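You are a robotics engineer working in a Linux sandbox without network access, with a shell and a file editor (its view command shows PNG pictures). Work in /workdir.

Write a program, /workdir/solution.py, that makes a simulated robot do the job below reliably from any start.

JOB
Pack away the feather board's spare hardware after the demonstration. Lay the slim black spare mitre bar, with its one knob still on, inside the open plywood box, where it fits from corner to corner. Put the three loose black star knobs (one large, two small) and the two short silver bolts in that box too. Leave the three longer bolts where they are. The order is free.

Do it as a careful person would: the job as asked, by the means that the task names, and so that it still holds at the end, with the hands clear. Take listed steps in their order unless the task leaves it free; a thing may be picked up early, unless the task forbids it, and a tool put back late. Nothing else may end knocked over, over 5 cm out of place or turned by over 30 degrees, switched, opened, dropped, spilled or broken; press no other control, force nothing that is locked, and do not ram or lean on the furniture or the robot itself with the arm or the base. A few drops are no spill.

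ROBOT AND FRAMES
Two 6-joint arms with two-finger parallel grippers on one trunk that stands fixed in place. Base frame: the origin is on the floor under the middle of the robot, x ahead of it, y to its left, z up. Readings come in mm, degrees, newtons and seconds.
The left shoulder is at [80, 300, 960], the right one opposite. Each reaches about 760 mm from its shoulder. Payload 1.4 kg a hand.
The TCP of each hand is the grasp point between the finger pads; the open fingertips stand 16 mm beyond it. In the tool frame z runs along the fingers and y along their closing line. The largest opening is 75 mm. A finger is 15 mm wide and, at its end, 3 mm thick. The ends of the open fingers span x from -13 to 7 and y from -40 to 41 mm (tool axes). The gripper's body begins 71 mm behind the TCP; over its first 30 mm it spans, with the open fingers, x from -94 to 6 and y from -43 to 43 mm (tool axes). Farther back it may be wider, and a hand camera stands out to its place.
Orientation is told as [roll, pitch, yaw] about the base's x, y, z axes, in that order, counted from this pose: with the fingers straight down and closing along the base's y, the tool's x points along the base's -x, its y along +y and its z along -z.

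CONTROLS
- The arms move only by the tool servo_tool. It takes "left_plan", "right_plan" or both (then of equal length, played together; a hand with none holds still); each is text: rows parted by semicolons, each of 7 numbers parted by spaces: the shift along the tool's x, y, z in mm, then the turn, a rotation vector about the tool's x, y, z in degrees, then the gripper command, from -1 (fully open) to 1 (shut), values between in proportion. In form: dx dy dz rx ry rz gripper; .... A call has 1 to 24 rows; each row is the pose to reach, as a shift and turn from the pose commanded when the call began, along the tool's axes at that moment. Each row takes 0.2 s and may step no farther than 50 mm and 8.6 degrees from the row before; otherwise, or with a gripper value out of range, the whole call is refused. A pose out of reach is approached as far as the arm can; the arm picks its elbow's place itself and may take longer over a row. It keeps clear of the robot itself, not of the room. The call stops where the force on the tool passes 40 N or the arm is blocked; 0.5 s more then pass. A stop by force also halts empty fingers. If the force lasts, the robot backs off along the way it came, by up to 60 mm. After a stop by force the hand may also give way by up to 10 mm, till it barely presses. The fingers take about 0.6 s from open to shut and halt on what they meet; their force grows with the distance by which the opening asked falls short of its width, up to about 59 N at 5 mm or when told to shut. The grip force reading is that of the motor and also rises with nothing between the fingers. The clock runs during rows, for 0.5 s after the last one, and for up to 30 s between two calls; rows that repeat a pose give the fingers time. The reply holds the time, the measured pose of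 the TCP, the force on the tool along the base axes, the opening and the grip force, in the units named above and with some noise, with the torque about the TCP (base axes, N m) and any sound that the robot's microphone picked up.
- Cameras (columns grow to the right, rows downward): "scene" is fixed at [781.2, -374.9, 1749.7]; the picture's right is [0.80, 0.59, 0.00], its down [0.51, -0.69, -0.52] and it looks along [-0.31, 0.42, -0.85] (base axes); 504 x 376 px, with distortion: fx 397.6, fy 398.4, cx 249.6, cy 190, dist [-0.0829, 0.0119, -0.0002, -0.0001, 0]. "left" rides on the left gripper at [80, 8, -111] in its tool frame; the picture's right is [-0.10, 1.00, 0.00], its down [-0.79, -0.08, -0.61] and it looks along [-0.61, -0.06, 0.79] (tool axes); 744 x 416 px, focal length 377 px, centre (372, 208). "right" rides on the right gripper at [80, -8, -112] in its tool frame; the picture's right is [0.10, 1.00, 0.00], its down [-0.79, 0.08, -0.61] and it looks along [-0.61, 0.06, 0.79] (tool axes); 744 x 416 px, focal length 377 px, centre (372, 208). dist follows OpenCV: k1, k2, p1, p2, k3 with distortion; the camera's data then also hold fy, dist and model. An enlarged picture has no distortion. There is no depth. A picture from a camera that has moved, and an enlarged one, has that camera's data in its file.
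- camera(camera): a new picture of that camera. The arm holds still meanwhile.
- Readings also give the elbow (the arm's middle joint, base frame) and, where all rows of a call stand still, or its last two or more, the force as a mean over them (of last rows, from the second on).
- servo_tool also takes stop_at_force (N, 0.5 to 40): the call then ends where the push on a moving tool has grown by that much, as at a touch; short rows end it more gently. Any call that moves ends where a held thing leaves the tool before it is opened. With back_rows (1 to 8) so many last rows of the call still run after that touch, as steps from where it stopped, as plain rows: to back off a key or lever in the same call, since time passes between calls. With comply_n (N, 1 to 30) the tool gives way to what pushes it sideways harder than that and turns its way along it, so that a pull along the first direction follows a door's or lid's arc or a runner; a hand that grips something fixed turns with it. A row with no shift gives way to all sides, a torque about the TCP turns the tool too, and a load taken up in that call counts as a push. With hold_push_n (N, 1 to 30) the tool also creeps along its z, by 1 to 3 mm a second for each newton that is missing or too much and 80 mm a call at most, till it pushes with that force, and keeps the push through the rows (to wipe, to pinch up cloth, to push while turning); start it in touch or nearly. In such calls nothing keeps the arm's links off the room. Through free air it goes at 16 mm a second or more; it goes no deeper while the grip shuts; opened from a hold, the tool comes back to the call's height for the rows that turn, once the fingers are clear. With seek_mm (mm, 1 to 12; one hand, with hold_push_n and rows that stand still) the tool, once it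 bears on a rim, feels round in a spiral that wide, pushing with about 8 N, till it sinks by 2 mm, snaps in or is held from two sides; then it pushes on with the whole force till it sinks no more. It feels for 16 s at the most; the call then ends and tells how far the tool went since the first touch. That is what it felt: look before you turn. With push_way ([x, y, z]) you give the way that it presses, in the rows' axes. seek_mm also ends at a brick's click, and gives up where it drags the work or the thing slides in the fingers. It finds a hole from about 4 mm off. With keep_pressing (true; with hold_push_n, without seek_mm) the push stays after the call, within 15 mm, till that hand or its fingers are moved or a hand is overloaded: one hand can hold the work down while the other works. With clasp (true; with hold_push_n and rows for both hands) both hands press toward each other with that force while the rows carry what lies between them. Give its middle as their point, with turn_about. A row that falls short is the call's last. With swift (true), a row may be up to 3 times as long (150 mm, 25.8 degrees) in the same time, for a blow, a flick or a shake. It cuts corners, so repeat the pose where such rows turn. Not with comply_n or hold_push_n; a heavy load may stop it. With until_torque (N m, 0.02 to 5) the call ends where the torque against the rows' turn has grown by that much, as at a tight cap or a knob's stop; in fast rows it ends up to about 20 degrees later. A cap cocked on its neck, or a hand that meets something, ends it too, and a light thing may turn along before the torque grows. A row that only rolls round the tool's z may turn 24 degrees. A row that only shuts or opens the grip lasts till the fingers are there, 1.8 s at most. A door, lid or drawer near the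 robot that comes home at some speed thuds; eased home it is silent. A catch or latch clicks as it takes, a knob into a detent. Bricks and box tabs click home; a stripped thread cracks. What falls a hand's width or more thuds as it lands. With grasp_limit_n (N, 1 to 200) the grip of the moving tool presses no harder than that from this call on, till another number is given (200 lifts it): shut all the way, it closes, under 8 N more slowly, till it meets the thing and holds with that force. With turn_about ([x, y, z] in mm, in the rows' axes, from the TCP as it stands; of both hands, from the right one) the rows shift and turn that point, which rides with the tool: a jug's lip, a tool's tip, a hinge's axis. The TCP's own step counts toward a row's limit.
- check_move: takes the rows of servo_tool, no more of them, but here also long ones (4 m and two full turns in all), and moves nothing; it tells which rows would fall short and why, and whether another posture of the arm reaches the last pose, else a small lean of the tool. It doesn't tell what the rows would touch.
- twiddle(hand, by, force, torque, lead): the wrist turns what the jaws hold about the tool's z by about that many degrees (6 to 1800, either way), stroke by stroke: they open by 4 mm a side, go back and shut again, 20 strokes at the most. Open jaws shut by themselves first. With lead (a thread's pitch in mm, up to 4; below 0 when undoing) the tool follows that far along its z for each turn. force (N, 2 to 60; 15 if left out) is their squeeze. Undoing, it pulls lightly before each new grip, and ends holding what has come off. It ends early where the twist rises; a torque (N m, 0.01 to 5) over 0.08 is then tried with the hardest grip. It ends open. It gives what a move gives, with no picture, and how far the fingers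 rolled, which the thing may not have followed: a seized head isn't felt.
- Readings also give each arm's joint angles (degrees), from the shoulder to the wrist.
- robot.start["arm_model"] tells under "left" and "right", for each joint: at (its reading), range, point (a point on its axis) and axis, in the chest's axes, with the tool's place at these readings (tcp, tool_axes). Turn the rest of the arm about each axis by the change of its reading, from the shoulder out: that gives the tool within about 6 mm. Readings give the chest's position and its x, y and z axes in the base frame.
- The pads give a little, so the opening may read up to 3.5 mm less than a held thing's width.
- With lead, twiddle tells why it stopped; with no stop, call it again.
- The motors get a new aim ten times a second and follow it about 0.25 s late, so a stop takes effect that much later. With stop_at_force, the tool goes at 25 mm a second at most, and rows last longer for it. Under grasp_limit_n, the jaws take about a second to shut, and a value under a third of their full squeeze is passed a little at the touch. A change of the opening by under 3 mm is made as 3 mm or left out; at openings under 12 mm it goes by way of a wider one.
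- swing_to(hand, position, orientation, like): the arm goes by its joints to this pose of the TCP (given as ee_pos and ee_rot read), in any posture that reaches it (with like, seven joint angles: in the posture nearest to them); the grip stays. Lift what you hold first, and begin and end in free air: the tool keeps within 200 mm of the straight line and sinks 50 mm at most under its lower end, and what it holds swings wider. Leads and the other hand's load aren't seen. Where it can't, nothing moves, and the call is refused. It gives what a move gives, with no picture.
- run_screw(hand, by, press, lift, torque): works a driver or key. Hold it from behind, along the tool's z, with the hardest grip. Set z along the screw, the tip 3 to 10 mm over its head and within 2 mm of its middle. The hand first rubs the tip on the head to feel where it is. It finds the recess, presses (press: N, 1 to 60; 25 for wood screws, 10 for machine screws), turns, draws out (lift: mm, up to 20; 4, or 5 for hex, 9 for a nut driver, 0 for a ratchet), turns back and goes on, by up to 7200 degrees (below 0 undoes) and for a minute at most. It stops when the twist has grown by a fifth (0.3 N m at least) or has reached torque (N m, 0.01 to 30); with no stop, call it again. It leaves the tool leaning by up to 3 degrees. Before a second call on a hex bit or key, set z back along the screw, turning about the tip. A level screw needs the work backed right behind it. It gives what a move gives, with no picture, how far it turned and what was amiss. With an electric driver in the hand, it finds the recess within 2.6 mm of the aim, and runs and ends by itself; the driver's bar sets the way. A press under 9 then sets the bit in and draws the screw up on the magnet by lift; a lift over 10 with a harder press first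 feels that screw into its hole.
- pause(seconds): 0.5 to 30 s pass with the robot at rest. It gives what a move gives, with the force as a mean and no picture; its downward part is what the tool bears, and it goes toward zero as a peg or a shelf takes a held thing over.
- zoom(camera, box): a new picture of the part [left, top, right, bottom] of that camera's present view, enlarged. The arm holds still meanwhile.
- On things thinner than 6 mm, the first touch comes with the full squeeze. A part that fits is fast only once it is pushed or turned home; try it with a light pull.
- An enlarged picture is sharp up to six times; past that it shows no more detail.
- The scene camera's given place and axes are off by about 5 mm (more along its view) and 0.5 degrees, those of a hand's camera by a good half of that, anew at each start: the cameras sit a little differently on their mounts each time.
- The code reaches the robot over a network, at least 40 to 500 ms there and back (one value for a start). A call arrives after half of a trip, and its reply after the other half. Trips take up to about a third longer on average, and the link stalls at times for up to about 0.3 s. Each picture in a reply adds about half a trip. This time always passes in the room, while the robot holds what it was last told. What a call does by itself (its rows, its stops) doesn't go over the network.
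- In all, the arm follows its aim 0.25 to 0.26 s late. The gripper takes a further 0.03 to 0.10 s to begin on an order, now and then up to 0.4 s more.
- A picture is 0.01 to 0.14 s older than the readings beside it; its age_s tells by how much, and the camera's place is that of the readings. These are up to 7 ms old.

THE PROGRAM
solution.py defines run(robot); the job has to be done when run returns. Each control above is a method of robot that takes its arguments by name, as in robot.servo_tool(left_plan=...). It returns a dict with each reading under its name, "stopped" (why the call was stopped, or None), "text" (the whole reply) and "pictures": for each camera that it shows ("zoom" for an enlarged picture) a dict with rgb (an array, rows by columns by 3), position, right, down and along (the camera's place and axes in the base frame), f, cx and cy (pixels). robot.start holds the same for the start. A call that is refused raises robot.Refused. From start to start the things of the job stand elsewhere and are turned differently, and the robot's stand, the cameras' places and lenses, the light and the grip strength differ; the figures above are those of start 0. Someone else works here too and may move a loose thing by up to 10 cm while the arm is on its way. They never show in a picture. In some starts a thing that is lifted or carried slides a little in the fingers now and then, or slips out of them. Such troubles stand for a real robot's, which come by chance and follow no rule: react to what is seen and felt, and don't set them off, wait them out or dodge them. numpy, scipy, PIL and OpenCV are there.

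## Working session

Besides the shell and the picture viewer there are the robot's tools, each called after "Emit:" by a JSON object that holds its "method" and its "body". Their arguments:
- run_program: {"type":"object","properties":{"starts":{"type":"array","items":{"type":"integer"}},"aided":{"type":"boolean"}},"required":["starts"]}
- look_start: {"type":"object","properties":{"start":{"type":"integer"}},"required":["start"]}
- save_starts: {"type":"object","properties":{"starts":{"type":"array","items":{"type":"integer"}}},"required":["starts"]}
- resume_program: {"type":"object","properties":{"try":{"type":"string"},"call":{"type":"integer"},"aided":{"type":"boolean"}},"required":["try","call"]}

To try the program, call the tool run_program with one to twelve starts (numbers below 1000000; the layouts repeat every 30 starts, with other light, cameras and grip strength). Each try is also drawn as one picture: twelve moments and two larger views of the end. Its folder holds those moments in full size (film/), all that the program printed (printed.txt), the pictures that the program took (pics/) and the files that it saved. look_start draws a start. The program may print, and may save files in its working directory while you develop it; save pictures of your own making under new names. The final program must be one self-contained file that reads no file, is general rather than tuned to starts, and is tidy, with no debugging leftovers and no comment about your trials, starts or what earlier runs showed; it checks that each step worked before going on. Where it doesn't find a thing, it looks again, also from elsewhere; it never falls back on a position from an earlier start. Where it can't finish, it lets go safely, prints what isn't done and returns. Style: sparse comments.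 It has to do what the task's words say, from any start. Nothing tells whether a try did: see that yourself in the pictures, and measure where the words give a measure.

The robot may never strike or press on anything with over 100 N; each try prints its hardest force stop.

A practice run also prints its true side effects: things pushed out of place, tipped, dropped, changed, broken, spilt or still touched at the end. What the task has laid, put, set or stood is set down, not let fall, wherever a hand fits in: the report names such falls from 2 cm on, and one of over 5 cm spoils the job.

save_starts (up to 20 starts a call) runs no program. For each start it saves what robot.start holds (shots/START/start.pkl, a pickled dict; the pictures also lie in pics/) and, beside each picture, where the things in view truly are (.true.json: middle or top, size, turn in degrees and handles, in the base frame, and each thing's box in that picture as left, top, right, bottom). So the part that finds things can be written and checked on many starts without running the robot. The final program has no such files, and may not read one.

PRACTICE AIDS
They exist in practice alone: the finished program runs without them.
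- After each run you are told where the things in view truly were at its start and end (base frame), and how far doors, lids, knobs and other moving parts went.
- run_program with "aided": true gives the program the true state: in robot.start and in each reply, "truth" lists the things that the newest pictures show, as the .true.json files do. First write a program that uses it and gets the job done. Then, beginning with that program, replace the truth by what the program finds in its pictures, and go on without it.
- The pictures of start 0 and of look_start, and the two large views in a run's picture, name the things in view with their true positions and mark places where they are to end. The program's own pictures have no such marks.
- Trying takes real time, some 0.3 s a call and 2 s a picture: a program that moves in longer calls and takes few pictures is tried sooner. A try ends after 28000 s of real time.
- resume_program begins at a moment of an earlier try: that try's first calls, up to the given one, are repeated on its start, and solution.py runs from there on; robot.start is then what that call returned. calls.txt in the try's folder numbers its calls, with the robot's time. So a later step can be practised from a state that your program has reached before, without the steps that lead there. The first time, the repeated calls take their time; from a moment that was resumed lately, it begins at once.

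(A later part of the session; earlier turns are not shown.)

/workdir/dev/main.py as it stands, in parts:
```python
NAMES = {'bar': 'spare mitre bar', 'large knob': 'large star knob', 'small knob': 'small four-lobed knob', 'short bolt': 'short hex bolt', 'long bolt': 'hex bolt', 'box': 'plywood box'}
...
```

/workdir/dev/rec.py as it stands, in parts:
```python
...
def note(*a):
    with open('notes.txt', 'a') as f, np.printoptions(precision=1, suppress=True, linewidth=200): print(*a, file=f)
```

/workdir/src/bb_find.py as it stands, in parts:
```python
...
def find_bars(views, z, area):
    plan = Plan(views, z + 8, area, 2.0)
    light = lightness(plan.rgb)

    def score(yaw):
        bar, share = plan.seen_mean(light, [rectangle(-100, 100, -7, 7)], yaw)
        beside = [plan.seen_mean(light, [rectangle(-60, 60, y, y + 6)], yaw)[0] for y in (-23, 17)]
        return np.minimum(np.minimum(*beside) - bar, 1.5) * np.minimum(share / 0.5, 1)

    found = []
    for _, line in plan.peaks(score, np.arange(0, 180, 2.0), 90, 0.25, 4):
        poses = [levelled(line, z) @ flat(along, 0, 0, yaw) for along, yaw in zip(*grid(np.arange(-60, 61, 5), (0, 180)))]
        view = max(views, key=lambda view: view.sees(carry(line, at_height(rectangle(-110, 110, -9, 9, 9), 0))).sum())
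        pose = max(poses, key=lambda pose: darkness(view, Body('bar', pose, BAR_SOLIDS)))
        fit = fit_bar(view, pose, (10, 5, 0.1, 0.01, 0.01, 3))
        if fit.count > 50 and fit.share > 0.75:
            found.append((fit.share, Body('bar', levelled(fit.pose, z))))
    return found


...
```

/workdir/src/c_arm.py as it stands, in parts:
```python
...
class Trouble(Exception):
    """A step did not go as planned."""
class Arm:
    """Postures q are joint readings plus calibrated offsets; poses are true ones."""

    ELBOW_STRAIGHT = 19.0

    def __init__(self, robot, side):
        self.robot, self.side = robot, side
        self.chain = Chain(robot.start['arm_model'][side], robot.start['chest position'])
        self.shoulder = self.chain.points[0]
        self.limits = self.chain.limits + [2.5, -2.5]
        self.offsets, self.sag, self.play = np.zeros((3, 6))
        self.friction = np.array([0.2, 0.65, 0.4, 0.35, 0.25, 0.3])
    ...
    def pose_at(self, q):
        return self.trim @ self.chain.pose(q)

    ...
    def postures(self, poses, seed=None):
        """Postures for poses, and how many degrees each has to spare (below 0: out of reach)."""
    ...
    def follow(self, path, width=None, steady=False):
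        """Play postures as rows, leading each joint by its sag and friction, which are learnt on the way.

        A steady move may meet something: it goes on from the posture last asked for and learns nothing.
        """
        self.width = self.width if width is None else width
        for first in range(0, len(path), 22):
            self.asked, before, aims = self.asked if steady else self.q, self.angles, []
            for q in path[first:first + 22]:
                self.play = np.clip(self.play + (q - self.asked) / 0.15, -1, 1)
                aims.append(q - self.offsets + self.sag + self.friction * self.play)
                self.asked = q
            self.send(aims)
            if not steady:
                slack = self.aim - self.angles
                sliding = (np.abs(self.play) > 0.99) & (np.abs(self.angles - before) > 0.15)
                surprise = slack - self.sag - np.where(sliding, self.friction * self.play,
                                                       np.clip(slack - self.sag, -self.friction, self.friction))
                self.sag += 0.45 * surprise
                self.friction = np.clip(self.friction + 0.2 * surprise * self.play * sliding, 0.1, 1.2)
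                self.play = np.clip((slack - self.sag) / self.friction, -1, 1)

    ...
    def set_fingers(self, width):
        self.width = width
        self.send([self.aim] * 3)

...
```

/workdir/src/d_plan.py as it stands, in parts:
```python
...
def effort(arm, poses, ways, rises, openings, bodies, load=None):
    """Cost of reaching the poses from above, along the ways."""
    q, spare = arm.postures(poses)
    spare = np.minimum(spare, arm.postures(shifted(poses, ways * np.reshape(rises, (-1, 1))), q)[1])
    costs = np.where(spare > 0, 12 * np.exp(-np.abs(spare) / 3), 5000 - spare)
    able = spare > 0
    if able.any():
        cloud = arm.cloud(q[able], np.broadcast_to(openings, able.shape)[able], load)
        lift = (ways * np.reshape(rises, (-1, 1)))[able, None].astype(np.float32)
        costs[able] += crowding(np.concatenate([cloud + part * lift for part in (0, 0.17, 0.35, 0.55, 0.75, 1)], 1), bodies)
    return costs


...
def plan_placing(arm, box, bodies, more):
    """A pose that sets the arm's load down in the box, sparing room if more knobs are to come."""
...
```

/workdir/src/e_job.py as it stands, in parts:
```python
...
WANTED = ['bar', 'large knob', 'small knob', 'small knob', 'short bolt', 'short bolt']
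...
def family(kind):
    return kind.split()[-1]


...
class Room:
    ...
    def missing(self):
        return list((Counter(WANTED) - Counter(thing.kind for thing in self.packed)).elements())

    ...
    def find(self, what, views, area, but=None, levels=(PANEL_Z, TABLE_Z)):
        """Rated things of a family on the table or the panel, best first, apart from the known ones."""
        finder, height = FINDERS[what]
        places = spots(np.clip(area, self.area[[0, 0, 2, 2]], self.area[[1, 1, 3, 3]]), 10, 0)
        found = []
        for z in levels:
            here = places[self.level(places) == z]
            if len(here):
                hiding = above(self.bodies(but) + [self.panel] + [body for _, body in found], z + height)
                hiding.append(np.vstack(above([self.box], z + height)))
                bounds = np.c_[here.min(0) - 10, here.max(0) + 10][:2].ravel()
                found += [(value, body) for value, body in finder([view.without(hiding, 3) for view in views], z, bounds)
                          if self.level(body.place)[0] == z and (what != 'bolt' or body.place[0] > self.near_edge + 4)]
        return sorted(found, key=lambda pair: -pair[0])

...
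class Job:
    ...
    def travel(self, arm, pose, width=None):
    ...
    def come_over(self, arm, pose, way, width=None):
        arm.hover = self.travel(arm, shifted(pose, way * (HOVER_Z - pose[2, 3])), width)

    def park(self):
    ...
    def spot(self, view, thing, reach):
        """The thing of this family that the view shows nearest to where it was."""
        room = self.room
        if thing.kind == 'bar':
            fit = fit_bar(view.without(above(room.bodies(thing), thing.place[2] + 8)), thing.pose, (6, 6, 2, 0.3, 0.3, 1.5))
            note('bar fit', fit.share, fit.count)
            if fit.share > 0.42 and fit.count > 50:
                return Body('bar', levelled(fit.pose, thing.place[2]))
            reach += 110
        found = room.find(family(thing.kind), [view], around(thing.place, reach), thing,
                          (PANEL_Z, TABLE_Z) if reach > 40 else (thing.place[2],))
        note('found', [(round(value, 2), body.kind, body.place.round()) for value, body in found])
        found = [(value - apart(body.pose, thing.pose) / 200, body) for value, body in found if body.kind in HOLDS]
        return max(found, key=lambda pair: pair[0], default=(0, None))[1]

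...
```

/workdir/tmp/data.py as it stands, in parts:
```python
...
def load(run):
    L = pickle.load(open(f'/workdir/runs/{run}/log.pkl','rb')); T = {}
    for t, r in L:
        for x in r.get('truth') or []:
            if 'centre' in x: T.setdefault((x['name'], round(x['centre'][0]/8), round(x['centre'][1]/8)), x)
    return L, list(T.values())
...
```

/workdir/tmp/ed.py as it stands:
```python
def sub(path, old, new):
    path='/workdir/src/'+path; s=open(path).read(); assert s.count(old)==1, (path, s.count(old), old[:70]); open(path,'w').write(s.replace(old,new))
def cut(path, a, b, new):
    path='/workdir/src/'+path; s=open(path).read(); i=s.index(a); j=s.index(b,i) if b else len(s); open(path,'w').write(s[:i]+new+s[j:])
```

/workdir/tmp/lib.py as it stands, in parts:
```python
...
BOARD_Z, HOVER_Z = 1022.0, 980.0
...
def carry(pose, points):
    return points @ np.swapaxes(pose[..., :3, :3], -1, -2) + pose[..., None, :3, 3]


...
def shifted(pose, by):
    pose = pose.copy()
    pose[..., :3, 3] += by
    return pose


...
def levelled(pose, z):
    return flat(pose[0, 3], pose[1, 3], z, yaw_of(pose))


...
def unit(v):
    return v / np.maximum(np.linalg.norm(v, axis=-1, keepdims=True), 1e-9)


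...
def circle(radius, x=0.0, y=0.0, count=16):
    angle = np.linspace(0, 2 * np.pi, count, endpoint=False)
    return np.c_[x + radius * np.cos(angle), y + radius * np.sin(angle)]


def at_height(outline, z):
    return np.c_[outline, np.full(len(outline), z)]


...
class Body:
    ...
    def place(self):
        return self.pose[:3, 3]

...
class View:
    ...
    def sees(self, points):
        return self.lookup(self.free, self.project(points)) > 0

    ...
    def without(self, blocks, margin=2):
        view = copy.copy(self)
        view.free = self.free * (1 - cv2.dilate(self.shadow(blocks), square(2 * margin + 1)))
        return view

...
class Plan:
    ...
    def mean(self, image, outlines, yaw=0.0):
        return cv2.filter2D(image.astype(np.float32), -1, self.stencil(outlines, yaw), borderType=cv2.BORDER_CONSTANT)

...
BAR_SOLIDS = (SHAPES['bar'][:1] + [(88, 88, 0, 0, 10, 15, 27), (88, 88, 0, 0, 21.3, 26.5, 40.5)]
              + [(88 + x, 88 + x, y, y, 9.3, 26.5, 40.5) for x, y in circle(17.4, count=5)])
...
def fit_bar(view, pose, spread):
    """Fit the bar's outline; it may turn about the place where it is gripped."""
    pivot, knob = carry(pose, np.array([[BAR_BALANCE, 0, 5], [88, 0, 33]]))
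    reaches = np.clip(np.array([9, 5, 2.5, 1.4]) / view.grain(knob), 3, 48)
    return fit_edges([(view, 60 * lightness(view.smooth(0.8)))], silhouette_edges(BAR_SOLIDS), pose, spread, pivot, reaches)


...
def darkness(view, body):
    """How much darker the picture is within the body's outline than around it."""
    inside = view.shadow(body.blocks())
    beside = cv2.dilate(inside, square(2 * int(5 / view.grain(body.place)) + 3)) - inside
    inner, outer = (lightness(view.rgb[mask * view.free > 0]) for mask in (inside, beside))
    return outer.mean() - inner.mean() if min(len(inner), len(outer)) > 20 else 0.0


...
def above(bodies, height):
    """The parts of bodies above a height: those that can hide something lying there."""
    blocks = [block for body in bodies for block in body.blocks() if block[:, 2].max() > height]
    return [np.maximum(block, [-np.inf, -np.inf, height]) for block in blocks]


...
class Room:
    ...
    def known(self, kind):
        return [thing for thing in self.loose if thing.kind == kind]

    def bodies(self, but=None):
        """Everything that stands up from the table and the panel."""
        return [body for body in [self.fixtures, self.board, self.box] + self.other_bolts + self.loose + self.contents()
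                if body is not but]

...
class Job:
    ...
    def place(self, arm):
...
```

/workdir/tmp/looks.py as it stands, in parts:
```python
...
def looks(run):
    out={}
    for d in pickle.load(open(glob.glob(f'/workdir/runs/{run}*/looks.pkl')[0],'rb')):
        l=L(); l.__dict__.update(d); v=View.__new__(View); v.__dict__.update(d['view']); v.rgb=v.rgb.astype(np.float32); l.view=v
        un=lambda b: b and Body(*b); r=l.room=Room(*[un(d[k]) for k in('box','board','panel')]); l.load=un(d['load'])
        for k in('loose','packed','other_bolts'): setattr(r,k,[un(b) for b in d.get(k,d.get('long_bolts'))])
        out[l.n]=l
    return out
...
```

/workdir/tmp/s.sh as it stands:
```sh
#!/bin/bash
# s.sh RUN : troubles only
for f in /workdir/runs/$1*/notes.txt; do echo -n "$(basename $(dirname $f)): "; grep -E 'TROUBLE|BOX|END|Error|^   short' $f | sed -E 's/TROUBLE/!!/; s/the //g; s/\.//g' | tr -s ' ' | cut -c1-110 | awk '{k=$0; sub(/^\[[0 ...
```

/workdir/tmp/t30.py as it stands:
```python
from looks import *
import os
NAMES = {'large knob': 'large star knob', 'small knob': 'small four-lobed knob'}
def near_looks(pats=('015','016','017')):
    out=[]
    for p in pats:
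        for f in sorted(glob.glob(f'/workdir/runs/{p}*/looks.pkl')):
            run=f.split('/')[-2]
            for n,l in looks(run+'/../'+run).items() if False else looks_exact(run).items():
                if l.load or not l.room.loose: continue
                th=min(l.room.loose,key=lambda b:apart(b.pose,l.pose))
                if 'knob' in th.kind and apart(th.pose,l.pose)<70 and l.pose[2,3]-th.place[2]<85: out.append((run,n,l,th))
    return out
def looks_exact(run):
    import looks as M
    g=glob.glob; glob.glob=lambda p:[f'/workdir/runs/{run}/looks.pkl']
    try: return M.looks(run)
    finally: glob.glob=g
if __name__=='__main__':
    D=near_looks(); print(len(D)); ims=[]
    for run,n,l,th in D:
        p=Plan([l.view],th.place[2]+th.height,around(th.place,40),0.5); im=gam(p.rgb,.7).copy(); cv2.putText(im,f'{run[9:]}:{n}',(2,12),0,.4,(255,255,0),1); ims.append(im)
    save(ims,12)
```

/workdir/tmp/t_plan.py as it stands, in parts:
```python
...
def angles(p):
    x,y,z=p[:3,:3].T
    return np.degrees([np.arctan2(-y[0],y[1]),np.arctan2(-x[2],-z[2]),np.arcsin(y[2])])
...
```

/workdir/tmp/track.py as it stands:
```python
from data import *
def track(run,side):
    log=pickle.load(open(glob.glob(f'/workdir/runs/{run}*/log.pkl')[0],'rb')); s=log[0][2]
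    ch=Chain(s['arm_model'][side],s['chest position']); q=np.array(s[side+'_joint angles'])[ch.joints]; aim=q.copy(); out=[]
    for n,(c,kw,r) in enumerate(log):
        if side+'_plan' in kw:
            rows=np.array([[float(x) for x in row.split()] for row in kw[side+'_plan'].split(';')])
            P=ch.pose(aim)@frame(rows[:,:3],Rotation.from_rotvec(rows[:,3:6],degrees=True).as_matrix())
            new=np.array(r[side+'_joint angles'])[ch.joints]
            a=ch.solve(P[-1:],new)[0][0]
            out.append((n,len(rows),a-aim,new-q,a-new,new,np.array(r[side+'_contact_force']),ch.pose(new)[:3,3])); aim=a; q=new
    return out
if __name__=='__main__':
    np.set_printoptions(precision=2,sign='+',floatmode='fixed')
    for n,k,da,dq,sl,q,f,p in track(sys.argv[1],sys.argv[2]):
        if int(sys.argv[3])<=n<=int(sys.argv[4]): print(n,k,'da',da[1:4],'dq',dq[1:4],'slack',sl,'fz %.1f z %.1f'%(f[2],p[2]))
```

View /workdir/tmp/a.png

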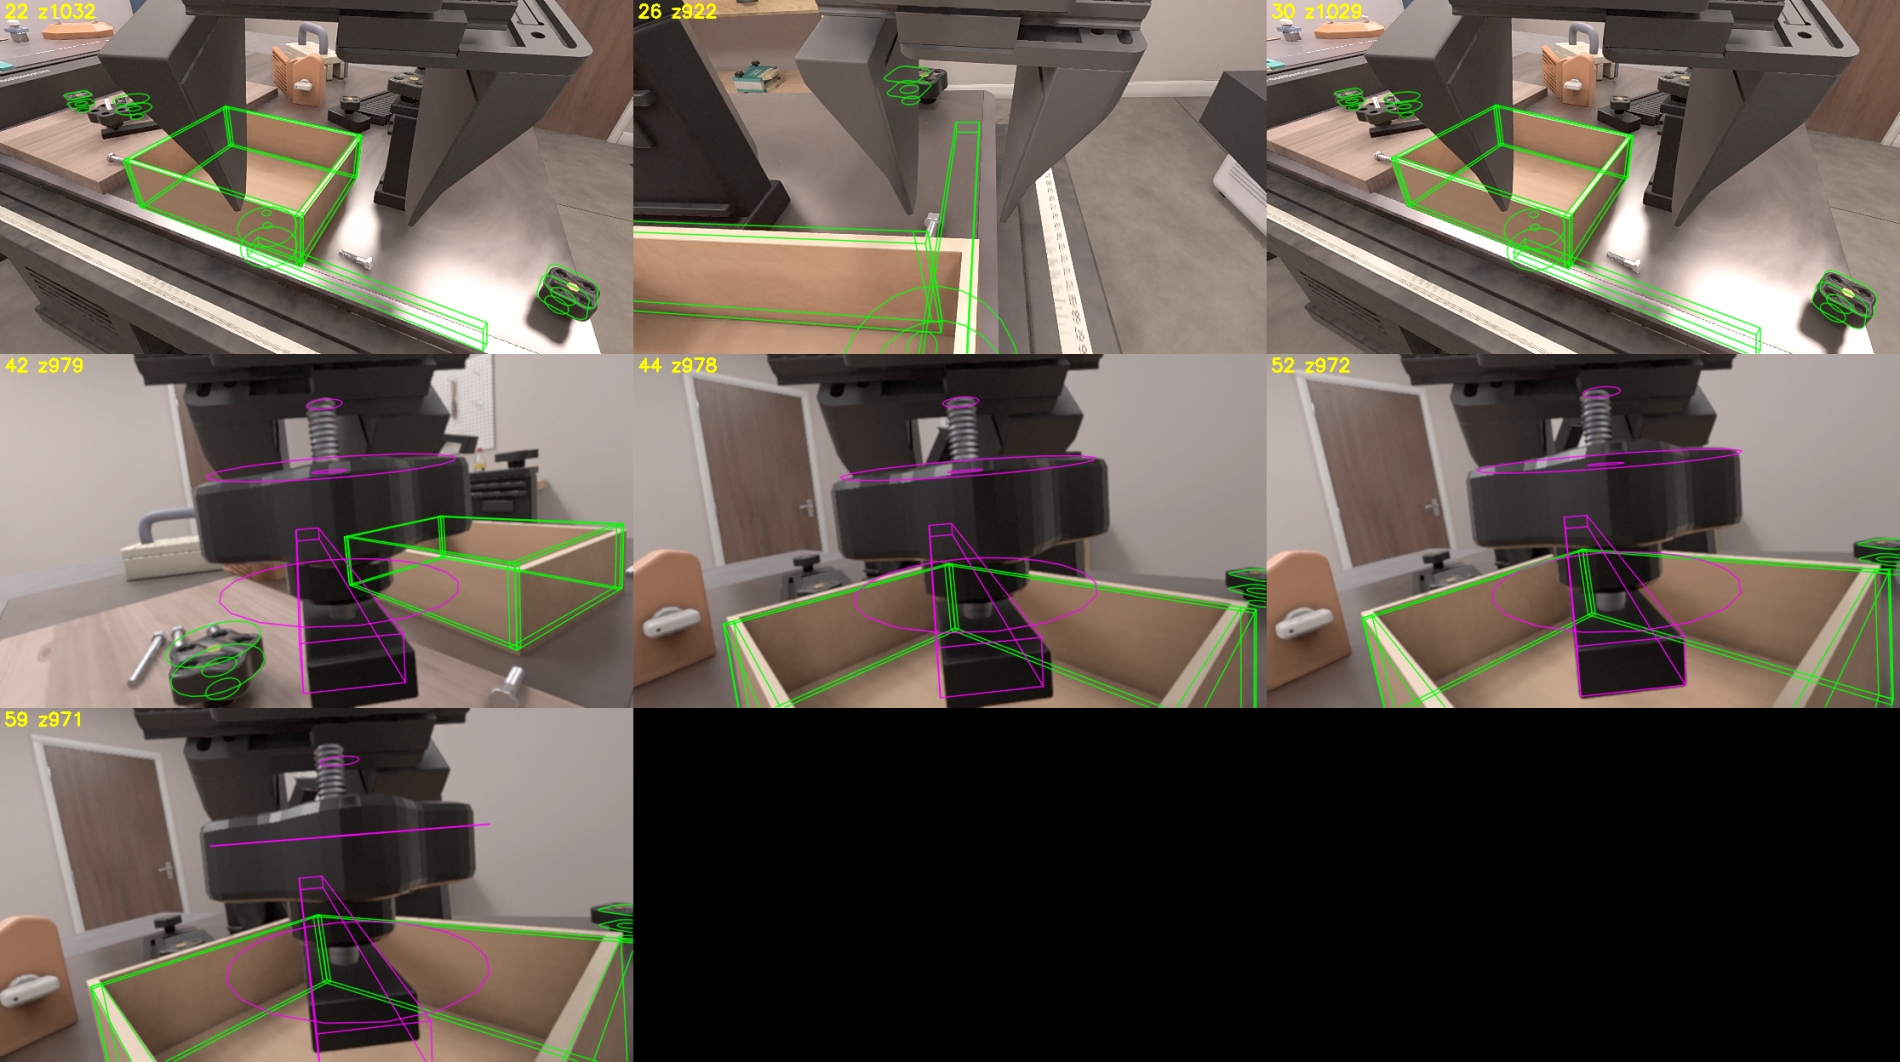

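```bash
cd /workdir/tmp && python3 - <<'E'
from track import *
log=pickle.load(open('/workdir/runs/018_start18/log.pkl','rb'))
print(log[47][2]['text'][:900]); print(log[47][1])
np.set_printoptions(precision=2,sign='+',floatmode='fixed')
for n,k,da,dq,sl,q,f,p in track('018_start18','left'):
    if 43<=n<=68: print(n,k,'q',q.round(1),'slack',sl,'f',f.round(),'p',p.round())
E
sed -n '/^\[63\]/,/^\[76\]/p' ../runs/018_start18/notes.txt | tr -s ' ' | cut -c1-120
```

```text
t: 86.3
left_ee_pos: [542.0, -117.6, 959.2]
left_ee_rot: [-0.4, -46.5, -47.0]
left_contact_force: [-9.9, 7.5, -3.9]
left_moment: [0.2, 0.26, -0.05]
left_opening: 17.4
left_grasp_force: 59.0
left_joint angles: [39.8, 62.5, 0.0, 24.0, 47.3, 84.4, -5.0]
left_elbow: [255.1, 137.0, 1082.1]
right_ee_pos: [248.9, -428.4, 1031.3]
right_ee_rot: [0.0, -10.3, -30.1]
right_contact_force: [-0.2, 0.8, -0.5]
right_moment: [0.03, -0.03, 0.01]
right_opening: 75.0
right_grasp_force: 0.1
right_joint angles: [-34.0, -8.2, 0.0, 99.6, 78.3, 89.3, -3.8]
right_elbow: [45.1, -290.1, 1221.0]
left joints allow a turn about the tool's z of: [110.0, -120.0]
chest position: [-0.2, -0.1, 960.2]
chest axes: [[1.0, 0.0, 0.0001], [0.0, 1.0, 0.0], [-0.0001, 0.0, 1.0]]
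stops so far: 1, the hardest at 40 N
stopped in row 2 (left hand): the force on the tool passed its limit at 40 N (the readings are from after the stop); th
{'left_plan': '0.619 0.006 0.348 -0.206 0.138 0.009 1.000; -5.806 -0.175 -3.108 -0.366 -0.996 0.145 1.000'}
43 16 q [+39.40 +56.40 +30.50 +42.60 +83.80  -5.00] slack [+0.24 +0.96 -1.77 +0.57 +0.28 +0.30] f [-11.00 +10.00  -5.00] p [+544.00 -116.00 +993.00]
45 2 q [+39.80 +60.20 +23.80 +44.30 +84.70  -4.80] slack [+0.14 +5.03 -7.81 +4.80 +0.09 +0.13] f [-3.00 +4.00 +0.00] p [+550.00 -124.00 +993.00]
46 2 q [+39.60 +62.60 +23.20 +47.00 +84.30  -5.00] slack [+0.16 +3.03 -6.91 +2.84 -0.01 -0.15] f [-10.00  +7.00  -3.00] p [+545.00 -118.00 +964.00]
47 2 q [+39.80 +62.50 +24.00 +47.30 +84.40  -5.00] slack [+0.09 +1.44 -5.21 +0.69 +0.26 -0.11] f [-10.00  +8.00  -4.00] p [+542.00 -118.00 +959.00]
48 3 q [+39.70 +61.10 +26.80 +45.70 +84.40  -5.00] slack [+0.19 +2.84 -8.01 +2.29 +0.26 -0.11] f [+9.00 -7.00 +4.00] p [+542.00 -117.00 +959.00]
49 3 q [+39.40 +56.20 +31.60 +42.30 +83.90  -5.10] slack [+0.00 +0.43 -5.39 -0.14 -0.08 -0.14] f [-7.00 +5.00 -4.00] p [+543.00 -115.00 +988.00]
51 12 q [+39.90 +57.20 +30.10 +42.70 +85.60  -7.80] slack [+0.23 +2.19 -6.81 +1.07 +0.54 -0.41] f [-10.00  +8.00  -5.00] p [+546.00 -116.00 +987.00]
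53 1 q [+40.10 +58.30 +29.10 +40.20 +86.80  -7.90] slack [+0.28 +2.79 -6.81 +0.59 +0.34 -0.50] f [-11.00 +10.00  -5.00] p [+555.00 -122.00 +989.00]
54 1 q [+40.10 +59.70 +30.30 +42.60 +86.50  -8.20] slack [+0.19 +1.93 -7.04 +0.65 +0.17 -0.22] f [-10.00  +8.00  -3.00] p [+547.00 -116.00 +959.00]
55 2 q [+40.10 +56.60 +30.20 +39.90 +86.70  -8.10] slack [+0.14 +1.50 -6.44 +0.30 +0.27 +0.18] f [+7.00 -6.00 +1.00] p [ +554.00  -120.00 +1000.00]
56 3 q [+40.10 +56.60 +30.20 +39.90 +86.70  -8.10] slack [+0.14 +1.50 -6.44 +0.30 +0.27 +0.18] f [+6.00 -6.00 +2.00] p [ +554.00  -120.00 +1000.00]
58 1 q [+39.90 +56.70 +31.60 +41.00 +85.30  -7.50] slack [-0.17 +1.13 -6.39 +0.58 -0.01 -0.08] f [+1.00 -1.00 -1.00] p [+547.00 -118.00 +986.00]
60 2 q [+39.60 +52.20 +42.80 +29.90 +85.20  -7.60] slack [-0.12 -0.51 -2.35 -1.92 -0.01 -0.22] f [+12.00 -10.00  +2.00] p [+556.00 -121.00 +987.00]
61 1 q [+39.50 +50.70 +47.00 +27.40 +85.20  -7.60] slack [-0.02 -0.61 -3.43 -1.34 +0.07 -0.24] f [+13.00 -10.00  +1.00] p [+554.00 -118.00 +980.00]
62 1 q [+39.60 +50.10 +47.50 +27.00 +85.30  -7.60] slack [+0.12 -0.69 -3.34 -1.28 +0.06 -0.27] f [+3.00 -4.00 -1.00] p [+553.00 -118.00 +984.00]
64 1 q [+39.90 +47.80 +51.50 +25.00 +85.90  -7.90] slack [+0.19 -0.95 -2.19 -2.02 +0.05 -0.24] f [+12.00  -9.00  +2.00] p [+548.00 -116.00 +986.00]
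65 1 q [+39.90 +47.60 +52.10 +24.40 +85.40  -7.80] slack [+0.02 -0.96 -2.10 -1.93 +0.01 -0.11] f [+12.00 -10.00  +3.00] p [+547.00 -117.00 +985.00]
66 1 q [+39.60 +47.30 +53.10 +23.90 +85.30  -7.80] slack [+0.14 -0.78 -2.66 -1.54 +0.35 -0.08] f [+3.00 -2.00 -1.00] p [+548.00 -114.00 +983.00]
67 3 q [+39.70 +47.30 +54.90 +22.10 +85.40  -7.80] slack [+0.22 -0.62 -1.67 -2.42 +0.39 -0.09] f [+8.00 -6.00 +1.00] p [+548.00 -115.00 +975.00]
68 3 q [+39.90 +47.60 +59.30 +17.80 +85.50  -7.80] slack [-0.02 +0.71 -3.79 -0.76 +0.26 -0.10] f [-4.00 +5.00 -1.00] p [+546.00 -116.00 +952.00]
[63] held 0.68 76 [-0.3 0.7 -0.5 0.1 -0.1 0.1]
[63] rim 0.89 134 [ 5.8 -2. 0.8 -0.1 0.2 0. ]
[67] step [ 1.5 -0.1 6.1] 5.08
[68] step [-0.7 -1. -3.7] -9.81
[69] step [ 0.7 -0.9 -6.6] -2.87
[70] step [ 0.9 0.2 -7.4] -0.8
[71] step [ 1.7 -0.6 -4.1] 3.27
[72] step [ 2.6 -2.9 1.4] 5.55
[72] down [ 2.6 -2.9 -2.6 -0.4 -0.3 0. ]
[76] seen [744 416]
```

View /workdir/runs/018_start18/film.png

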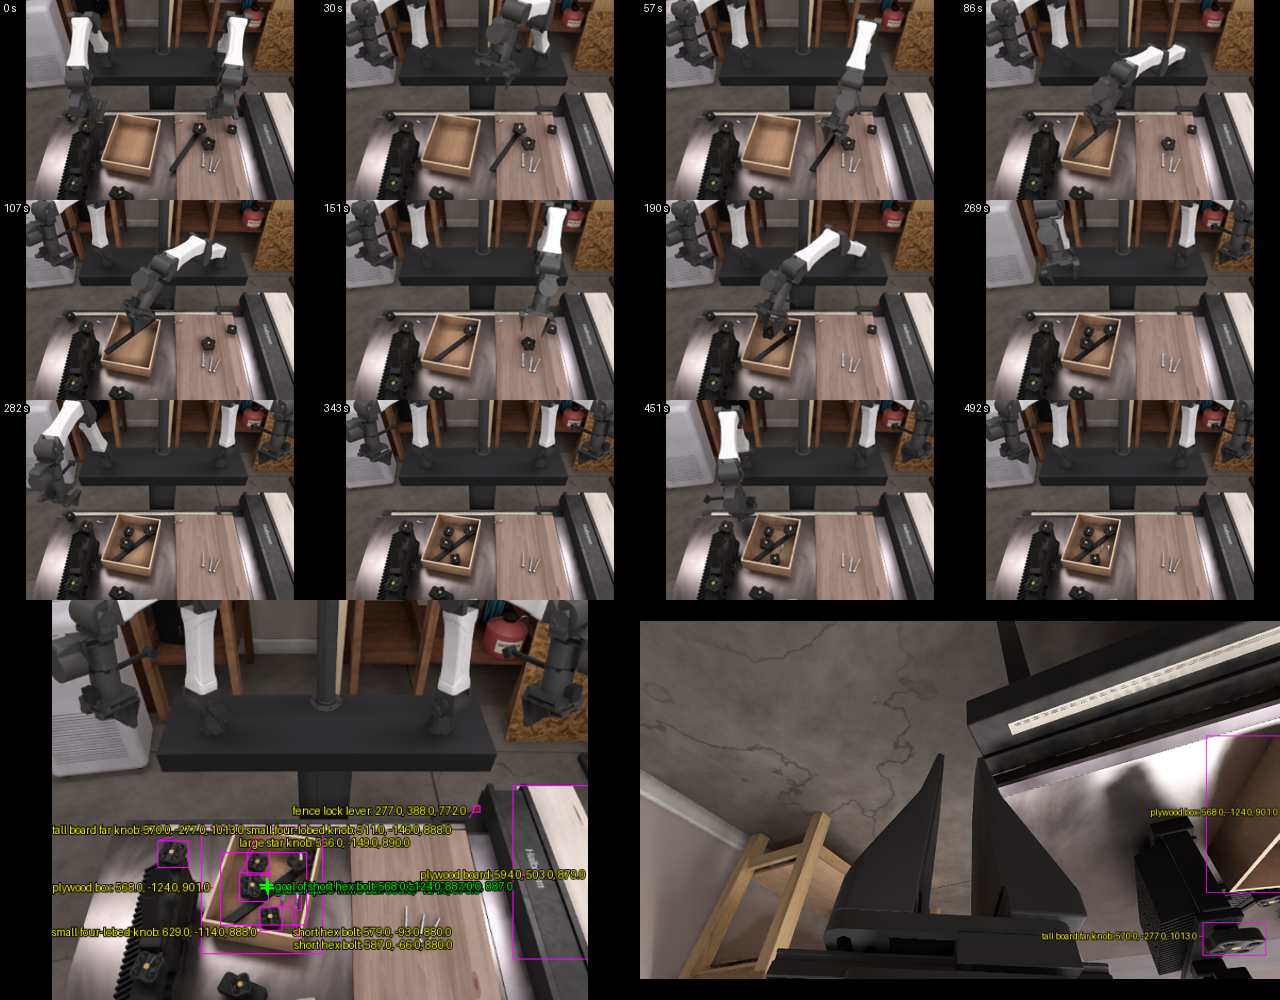

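```bash
cd /workdir/tmp && python3 - <<'E'
from track import *
R=[]
for f in sorted(glob.glob('/workdir/runs/01[78]*/log.pkl')):
    run=f.split('/')[-2]; g=glob.glob; glob.glob=lambda p:[f]
    m=[]
    for side in('left','right'):
        T=track(run,side); m.append(min(t[5][2] for t in T)); R+=[(t[5][2],t[4][2],np.hypot(*t[6][:2]),run=='018_start18') for t in T]
    glob.glob=g; print(run[4:],np.round(m),end='; ')
R=np.array(R); print()
for a,b in zip([0,24,26,28,30,33,36,40,50,70],[24,26,28,30,33,36,40,50,70,130]):
    s=R[(R[:,0]>=a)&(R[:,0]<b)&(R[:,3]==0)]
    if len(s): print(a,b,len(s),'slack pct',np.percentile(s[:,1],[0,10,50,90,100]).round(1),'force',np.percentile(s[:,2],[50,100]).round())
E
grep -h "placing bar" ../runs/018*/notes.txt | tr -s ' '
```

```text
start10 [31. 39.]; start12 [29. 39.]; start22 [43. 42.]; start29 [27. 40.]; start8 [25. 44.]; start9 [32. 37.]; start1 [40. 56.]; start11 [37. 49.]; start12 [27. 42.]; start14 [42. 36.]; start18 [23. 39.]; start22 [36. 42.]; start29 [29. 38.]; start3 [25. 40.]; start5 [41. 47.]; start9 [26. 35.]; 
24 26 3 slack pct [-1.1 -0.8  0.4  2.   2.4] force [10. 10.]
26 28 4 slack pct [-3.3 -2.8 -1.1  0.2  0.5] force [ 8. 12.]
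28 30 16 slack pct [-2.3 -1.  -0.2  1.1  1.5] force [12. 15.]
30 33 23 slack pct [-2.8 -2.3 -0.5  1.   1.2] force [ 7. 15.]
33 36 27 slack pct [-3.2 -1.5  0.   0.7  1. ] force [ 7. 16.]
36 40 122 slack pct [-1.7 -1.   0.   1.1  2.6] force [ 8. 18.]
40 50 533 slack pct [-2.7 -1.1 -0.2  0.7  1.8] force [ 7. 17.]
50 70 1063 slack pct [-2.3 -0.8 -0.1  0.8  2.2] force [ 5. 15.]
70 130 1392 slack pct [-1.6 -0.7  0.   0.7  2.3] force [ 4. 12.]
[40] placing bar cost 7 [-49. 34. -1.] [ -1.7 -2.7 -56.2] [32.7]
[46] placing bar cost 10 [-54. 28. 5.] [ -0. -4.7 -55.6] [28.]
[41] placing bar cost 14 [-44. 47. 1.] [ -1.7 3.5 -52.8] [21.3]
[43] placing bar cost 8 [-42. 27. 1.] [ -0.9 4.1 -57.5] [42.]
[42] placing bar cost 16 [-47. 47. 2.] [ -0.5 5.3 -55. ] [20.]
[50] placing bar cost 18 [-48. 48. 5.] [ -2.9 2.2 -51.6] [19.5]
[57] placing bar cost 21 [-48. 48. 5.] [ -2.7 2.5 -49.9] [19.9]
[42] placing bar cost 9 [-48. 41. 3.] [ -1.7 2.8 -57. ] [24.6]
[39] placing bar cost 37 [-52. 47. 2.] [ -2.3 -3.8 -49.2] [20.3]
[44] placing bar cost 9 [-54. 32. 3.] [ -0.8 -4. -54.8] [32.]
[41] placing bar cost 11 [-32. 47. 2.] [ 0.9 -6. -57.2] [23.]
```

```bash
cd /workdir/tmp && python3 - <<'E'
from track import *
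import re
for f in sorted(glob.glob('/workdir/runs/018*/log.pkl')):
    run=f.split('/')[-2]; g=glob.glob; glob.glob=lambda p:[f]
    N=[(int(m[1]),m[2]) for m in (re.match(r'\[(\d+)\] ((grasp|placing|placed|cal|gripped|aim|rim|down) ?[a-z]*)',l) for l in open(f.replace('log.pkl','notes.txt'))) if m]
    T=[t for t in track(run,'left') if t[5][2]<33]; glob.glob=g
    if run!='018_start18': print(run[4:],'; '.join(f"{t[0]} {([s for n,s in N if n<t[0]] or ['-'])[-1]} e{t[5][2]:.0f} z{t[7][2]:.0f}" for t in T))
E
```

```text
start1 
start11 
start12 42 placing bar e33 z973; 60 down  e30 z979; 117 placing small e29 z974; 119 rim  e32 z957; 120 rim  e30 z959; 121 rim  e28 z964; 123 rim  e30 z964; 133 down  e31 z974; 211 rim  e30 z966; 213 rim  e30 z963; 214 rim  e33 z948; 215 rim  e32 z931; 216 rim  e30 z922; 217 rim  e28 z912; 218 rim  e27 z900; 219 rim  e32 z900; 220 down  e33 z898; 221 down  e32 z899
start14 
start22 
start29 40 placing bar e29 z974; 56 down  e29 z983
start3 58 grasp bar e25 z979; 59 grasp bar e30 z918; 75 gripped  e28 z960
start5 
start9 121 placing small e29 z987; 123 rim  e31 z970; 124 rim  e30 z972; 126 rim  e33 z965; 127 rim  e33 z967; 128 rim  e30 z981; 129 rim  e32 z964; 130 rim  e32 z950; 131 rim  e30 z937; 132 rim  e29 z922; 133 rim  e26 z909; 134 rim  e31 z905; 135 rim  e31 z906; 138 down  e32 z909
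```

```bash
cd /workdir/tmp && cat > t33.py <<'E'
from t30 import *
for f in sorted(glob.glob('/workdir/runs/01[5-8]*/looks.pkl')):
    run=f.split('/')[-2]; s=run[4:]+':'
    for n,l in list(looks_exact(run).items())[3:8]:
        bars=l.room.known('bar')
        if l.load or not bars: continue
        th=bars[0]; v=l.view.without(above(l.room.bodies(th), th.place[2] + 8))
        fit=fit_bar(v,th.pose,(6,6,2,.3,.3,1.5)); b=Body('bar',fit.pose,BAR_SOLIDS)
        s+=f' {fit.share:.2f}/{fit.count}/d{darkness(v,b):.2f}'.replace('0.','.')
    print(s)
E
python3 t33.py | paste - -
```

```text
start0: 1.00/140/d.38 .76/118/d.74	start6: 1.00/136/d.50 .82/143/d.70
start10: .96/142/d.43 .66/72/d.99 .89/123/d.46 .62/82/d.92 .93/132/d.46	start12: .98/135/d.55 .70/82/d.96 .90/121/d.47 .59/69/d.92 .96/130/d.54
start13: .99/146/d.64 .83/130/d.65	start15: .98/140/d.60 .93/186/d.53 .62/148/d.60 .90/161/d.56 .84/167/d.56
start22: .99/136/d.63 .72/103/d.77	start29: .97/143/d.48 .82/142/d.51 .59/137/d.66 .77/126/d.66 .61/83/d.89
start8: .93/129/d.35 .57/79/d.92 .89/130/d.39 .54/69/d.93 .87/124/d.45	start9: .98/145/d.57 .59/77/d.93 .90/131/d.52 .50/62/d.85 .89/133/d.53
start10: .95/174/d.71 .63/85/d.80 .95/176/d.73 .59/74/d.98	start12: .98/175/d.76 .61/84/d.83
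start22: .96/179/d.69 .81/114/d.73	start29: .70/140/d.49 .51/67/d.89
start8: .93/175/d.65 .52/75/d.89	start9: .95/173/d.65 .58/77/d.88
start1: .98/182/d.70 .86/144/d.69	start11: .94/183/d.62 .89/155/d.69
start12: .95/178/d.69 .67/91/d.85	start14: .93/184/d.60 .79/141/d.51
start18: .88/173/d.55 .56/83/d.88	start22: .94/183/d.69 .71/103/d.77
start29: .86/172/d.49 .57/79/d.91	start3: .46/73/d.13 .29/49/d-.16 .46/71/d.13 .14/23/d.19 .49/77/d.17
start5: .92/174/d.70 .78/135/d.63	start9: .95/175/d.65 .53/68/d.80
```

```bash
cd /workdir/tmp && python3 - <<'E'
from track import *
for run in ('016_start13','016_start15'):
    log=pickle.load(open(f'/workdir/runs/{run}/log.pkl','rb'))
    for n,(c,kw,r) in enumerate(log):
        if r.get('stopped'):
            print(run,n,r['stopped'][:300],[l for l in r['text'].split('\n') if 'sound' in l or 'hear' in l])
            for m in range(n-4,n+2):
                q=log[m][2]
                if 'left_ee_pos' in q: print('  ',m,q['t'],q['left_ee_pos'],q['left_opening'],len(log[m][1].get('left_plan','').split(';')))
import re,collections
C=collections.Counter()
for f in glob.glob('/workdir/runs/01[5-8]*/log.pkl'):
    for c,kw,r in pickle.load(open(f,'rb')):
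        for k in r:
            if 'sound' in k or 'hear' in k: C[(f.split('/')[-2],str(r[k])[:50])]+=1
print(C)
E
```

```text
016_start13 40 stopped in row 7 (left hand): the held thing left the tool; the commanded pose is now the measured one []
   36 64.5 [570.8, 241.9, 912.3] 17.4 1
   37 66.0 [570.9, 241.9, 912.4] 17.4 3
   39 68.2 [565.4, 244.0, 919.3] 17.4 4
   40 71.0 [539.2, 262.5, 987.8] 0.0 7
Counter()
```

```bash
cd /workdir && python3 - <<'E'
import sys; sys.path.insert(0,'/workdir/tmp')
from ed import *
F='bb_find.py'; J='e_job.py'; A='c_arm.py'; P='d_plan.py'
sub(A,"ELBOW_STRAIGHT = 19.0","ELBOW_STRAIGHT = 24.0")
sub(A,"            if not steady:\n                slack","            if not steady and self.angles[2] > self.ELBOW_STRAIGHT + 5:\n                slack")
sub(A,"self.sag += 0.45 * surprise","self.sag += 0.45 * surprise.clip(-1.5, 1.5)")
sub(P,"np.where(spare > 0, 12 * np.exp(-np.abs(spare) / 3), 5000 - spare)","np.where(spare > 0, 25 * np.exp(-np.abs(spare) / 2.5), 5000 - spare)")
sub(J,"""        arm.hover = self.travel(arm, shifted(pose, way * (HOVER_Z - pose[2, 3])), width)
""","""        \"\"\"Go to above the pose; a little short of it where that would stretch the arm.\"\"\"
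        over = shifted(pose, way * (HOVER_Z - pose[2, 3]))
        inward = unit((arm.shoulder - over[:3, 3]) * [1, 1, 0])
        options = np.array([shifted(over, short * inward) for short in (0, 7, 14)])
        arm.hover = self.travel(arm, options[np.minimum(arm.postures(options)[1], 5).argmax()], width)
""")
sub(J,"(what != 'bolt' or body.place[0] > self.near_edge + 4)","(what == 'knob' or body.place[0] > self.near_edge + 4)")
sub(J,"            if fit.share > 0.42 and fit.count > 50:\n                return Body('bar', levelled(fit.pose, thing.place[2]))\n",
"            if fit.share > 0.42 and fit.count > 50 and darkness(clear, Body('bar', fit.pose, BAR_SOLIDS)) > 0.26:\n                return Body('bar', levelled(fit.pose, thing.place[2]))\n")
sub(J,"            fit = fit_bar(view.without(above(room.bodies(thing), thing.place[2] + 8)), thing.pose, (6, 6, 2, 0.3, 0.3, 1.5))\n",
"            clear = view.without(above(room.bodies(thing), thing.place[2] + 8))\n            fit = fit_bar(clear, thing.pose, (6, 6, 2, 0.3, 0.3, 1.5))\n")
sub(F,"""        if fit.count > 50 and fit.share > 0.75:
            found.append((fit.share, Body('bar', levelled(fit.pose, z))))""","""        knob = carry(fit.pose, at_height(circle(20, 88), 35))
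        if fit.count > 50 and fit.share > 0.75 and view.sees(knob).mean() > 0.6:
            found.append((fit.share + darkness(view, Body('bar', fit.pose, BAR_SOLIDS)), Body('bar', levelled(fit.pose, z))))""")
E
cat > dev/drop.py <<'E'


# emulated slips for trying the recovery: each thing is dropped once, on the way to the box
_place, _dropped = Job.place, Counter()
def place(job, arm):
    kind = arm.load.kind; key = (kind, job.room.missing().count(kind))
    rng = np.random.default_rng(int(abs(job.robot.start['left_ee_pos'][0]) * 1000) + 7 * WANTED.index(kind) + key[1])
    if not _dropped[key] and family(kind) in DROP and rng.random() < CHANCE:
        _dropped[key] = 1
        share = rng.uniform(*SHARE)
        pose, way, opening, cost = plan_placing(arm, job.room.box, job.room.bodies() + [job.room.panel], True)
        if share > 0.1:
            q = arm.postures(shifted(pose, way * (HOVER_Z - pose[2, 3]))[None])[0][0]
            arm.hover = job.travel(arm, arm.pose_at(arm.q + share * (q - arm.q)))
        note('DROP', kind, share, (arm.pose @ arm.load.pose)[:3, 3])
        arm.set_fingers(min(arm.opening + 14, 75)); arm.set_fingers(0)
        truth = job.robot.camera(camera='scene').get('truth') or []
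        note('FELL', [(t['centre'], t.get('tilt'), t.get('foot_top_z')) for t in truth if t['name'] == NAMES[kind] and 'centre' in t])
        raise Trouble('emulated slip')
    _place(job, arm)
Job.place = place
E
echo "DROP, CHANCE, SHARE = ('bar', 'knob', 'bolt'), 1.0, (-0.2, 0.45)" > dev/dropcfg.py
sed -i "s/grep -E 'TROUBLE|BOX/grep -E 'TROUBLE|FELL|BOX/" tmp/s.sh
python3 build.py rec main drop dropcfg; cd tmp; timeout 570 python3 t_plan.py 18 9 10 12 29 8 2>&1 | tail -50 | cut -c1-170
```

```text
18 [57.1 55.   5.9 35.4]  small knob l pick   1.5 [-14.  46.  -2.] o65 gap 30 bar | put  61.5 [-61.  52.  14.] at [41. 21.] z2 tilt 15 gap 2 box 
10 [36.5 13.8  6.   8.9]  short bolt l pick   2.6 [-85.  43.   2.] o36 gap 30 bar | put  37.1 [-66.  44.  35.] at [-81. -45.] z17 tilt 35 gap 3 small knob 
29 [42.3 11.3 11.1  5.9]  short bolt r pick   2.6 [82. 46.  1.] o36 gap 30 bar | put  45.9 [-3. 41. -2.] at [ 65. -35.] z6 tilt 5 gap 1 small knob 
8 [32.  44.3 19.8  5.4]  bar        l pick  10.0 [-36.  44.   2.] o36 gap 3 large knob | put  45.0 [-54.  51.   8.] at [ 1. 11.] z13 tilt 10 gap 4 box 
8 [67.8 63.4  5.2 15. ]  small knob l pick   1.1 [-15.  46.   1.] o69 gap 30 bar | put  42.2 [ 3. 53.  1.] at [  0. -12.] z1 tilt 7 gap -0 bar 
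8 [42.1 18.  10.3  4.6]  short bolt l pick   2.9 [-84.  47.   3.] o36 gap 30 bar | put  52.0 [-14.  31. -29.] at [ 20. -54.] z8 tilt 33 gap 2 box 
```

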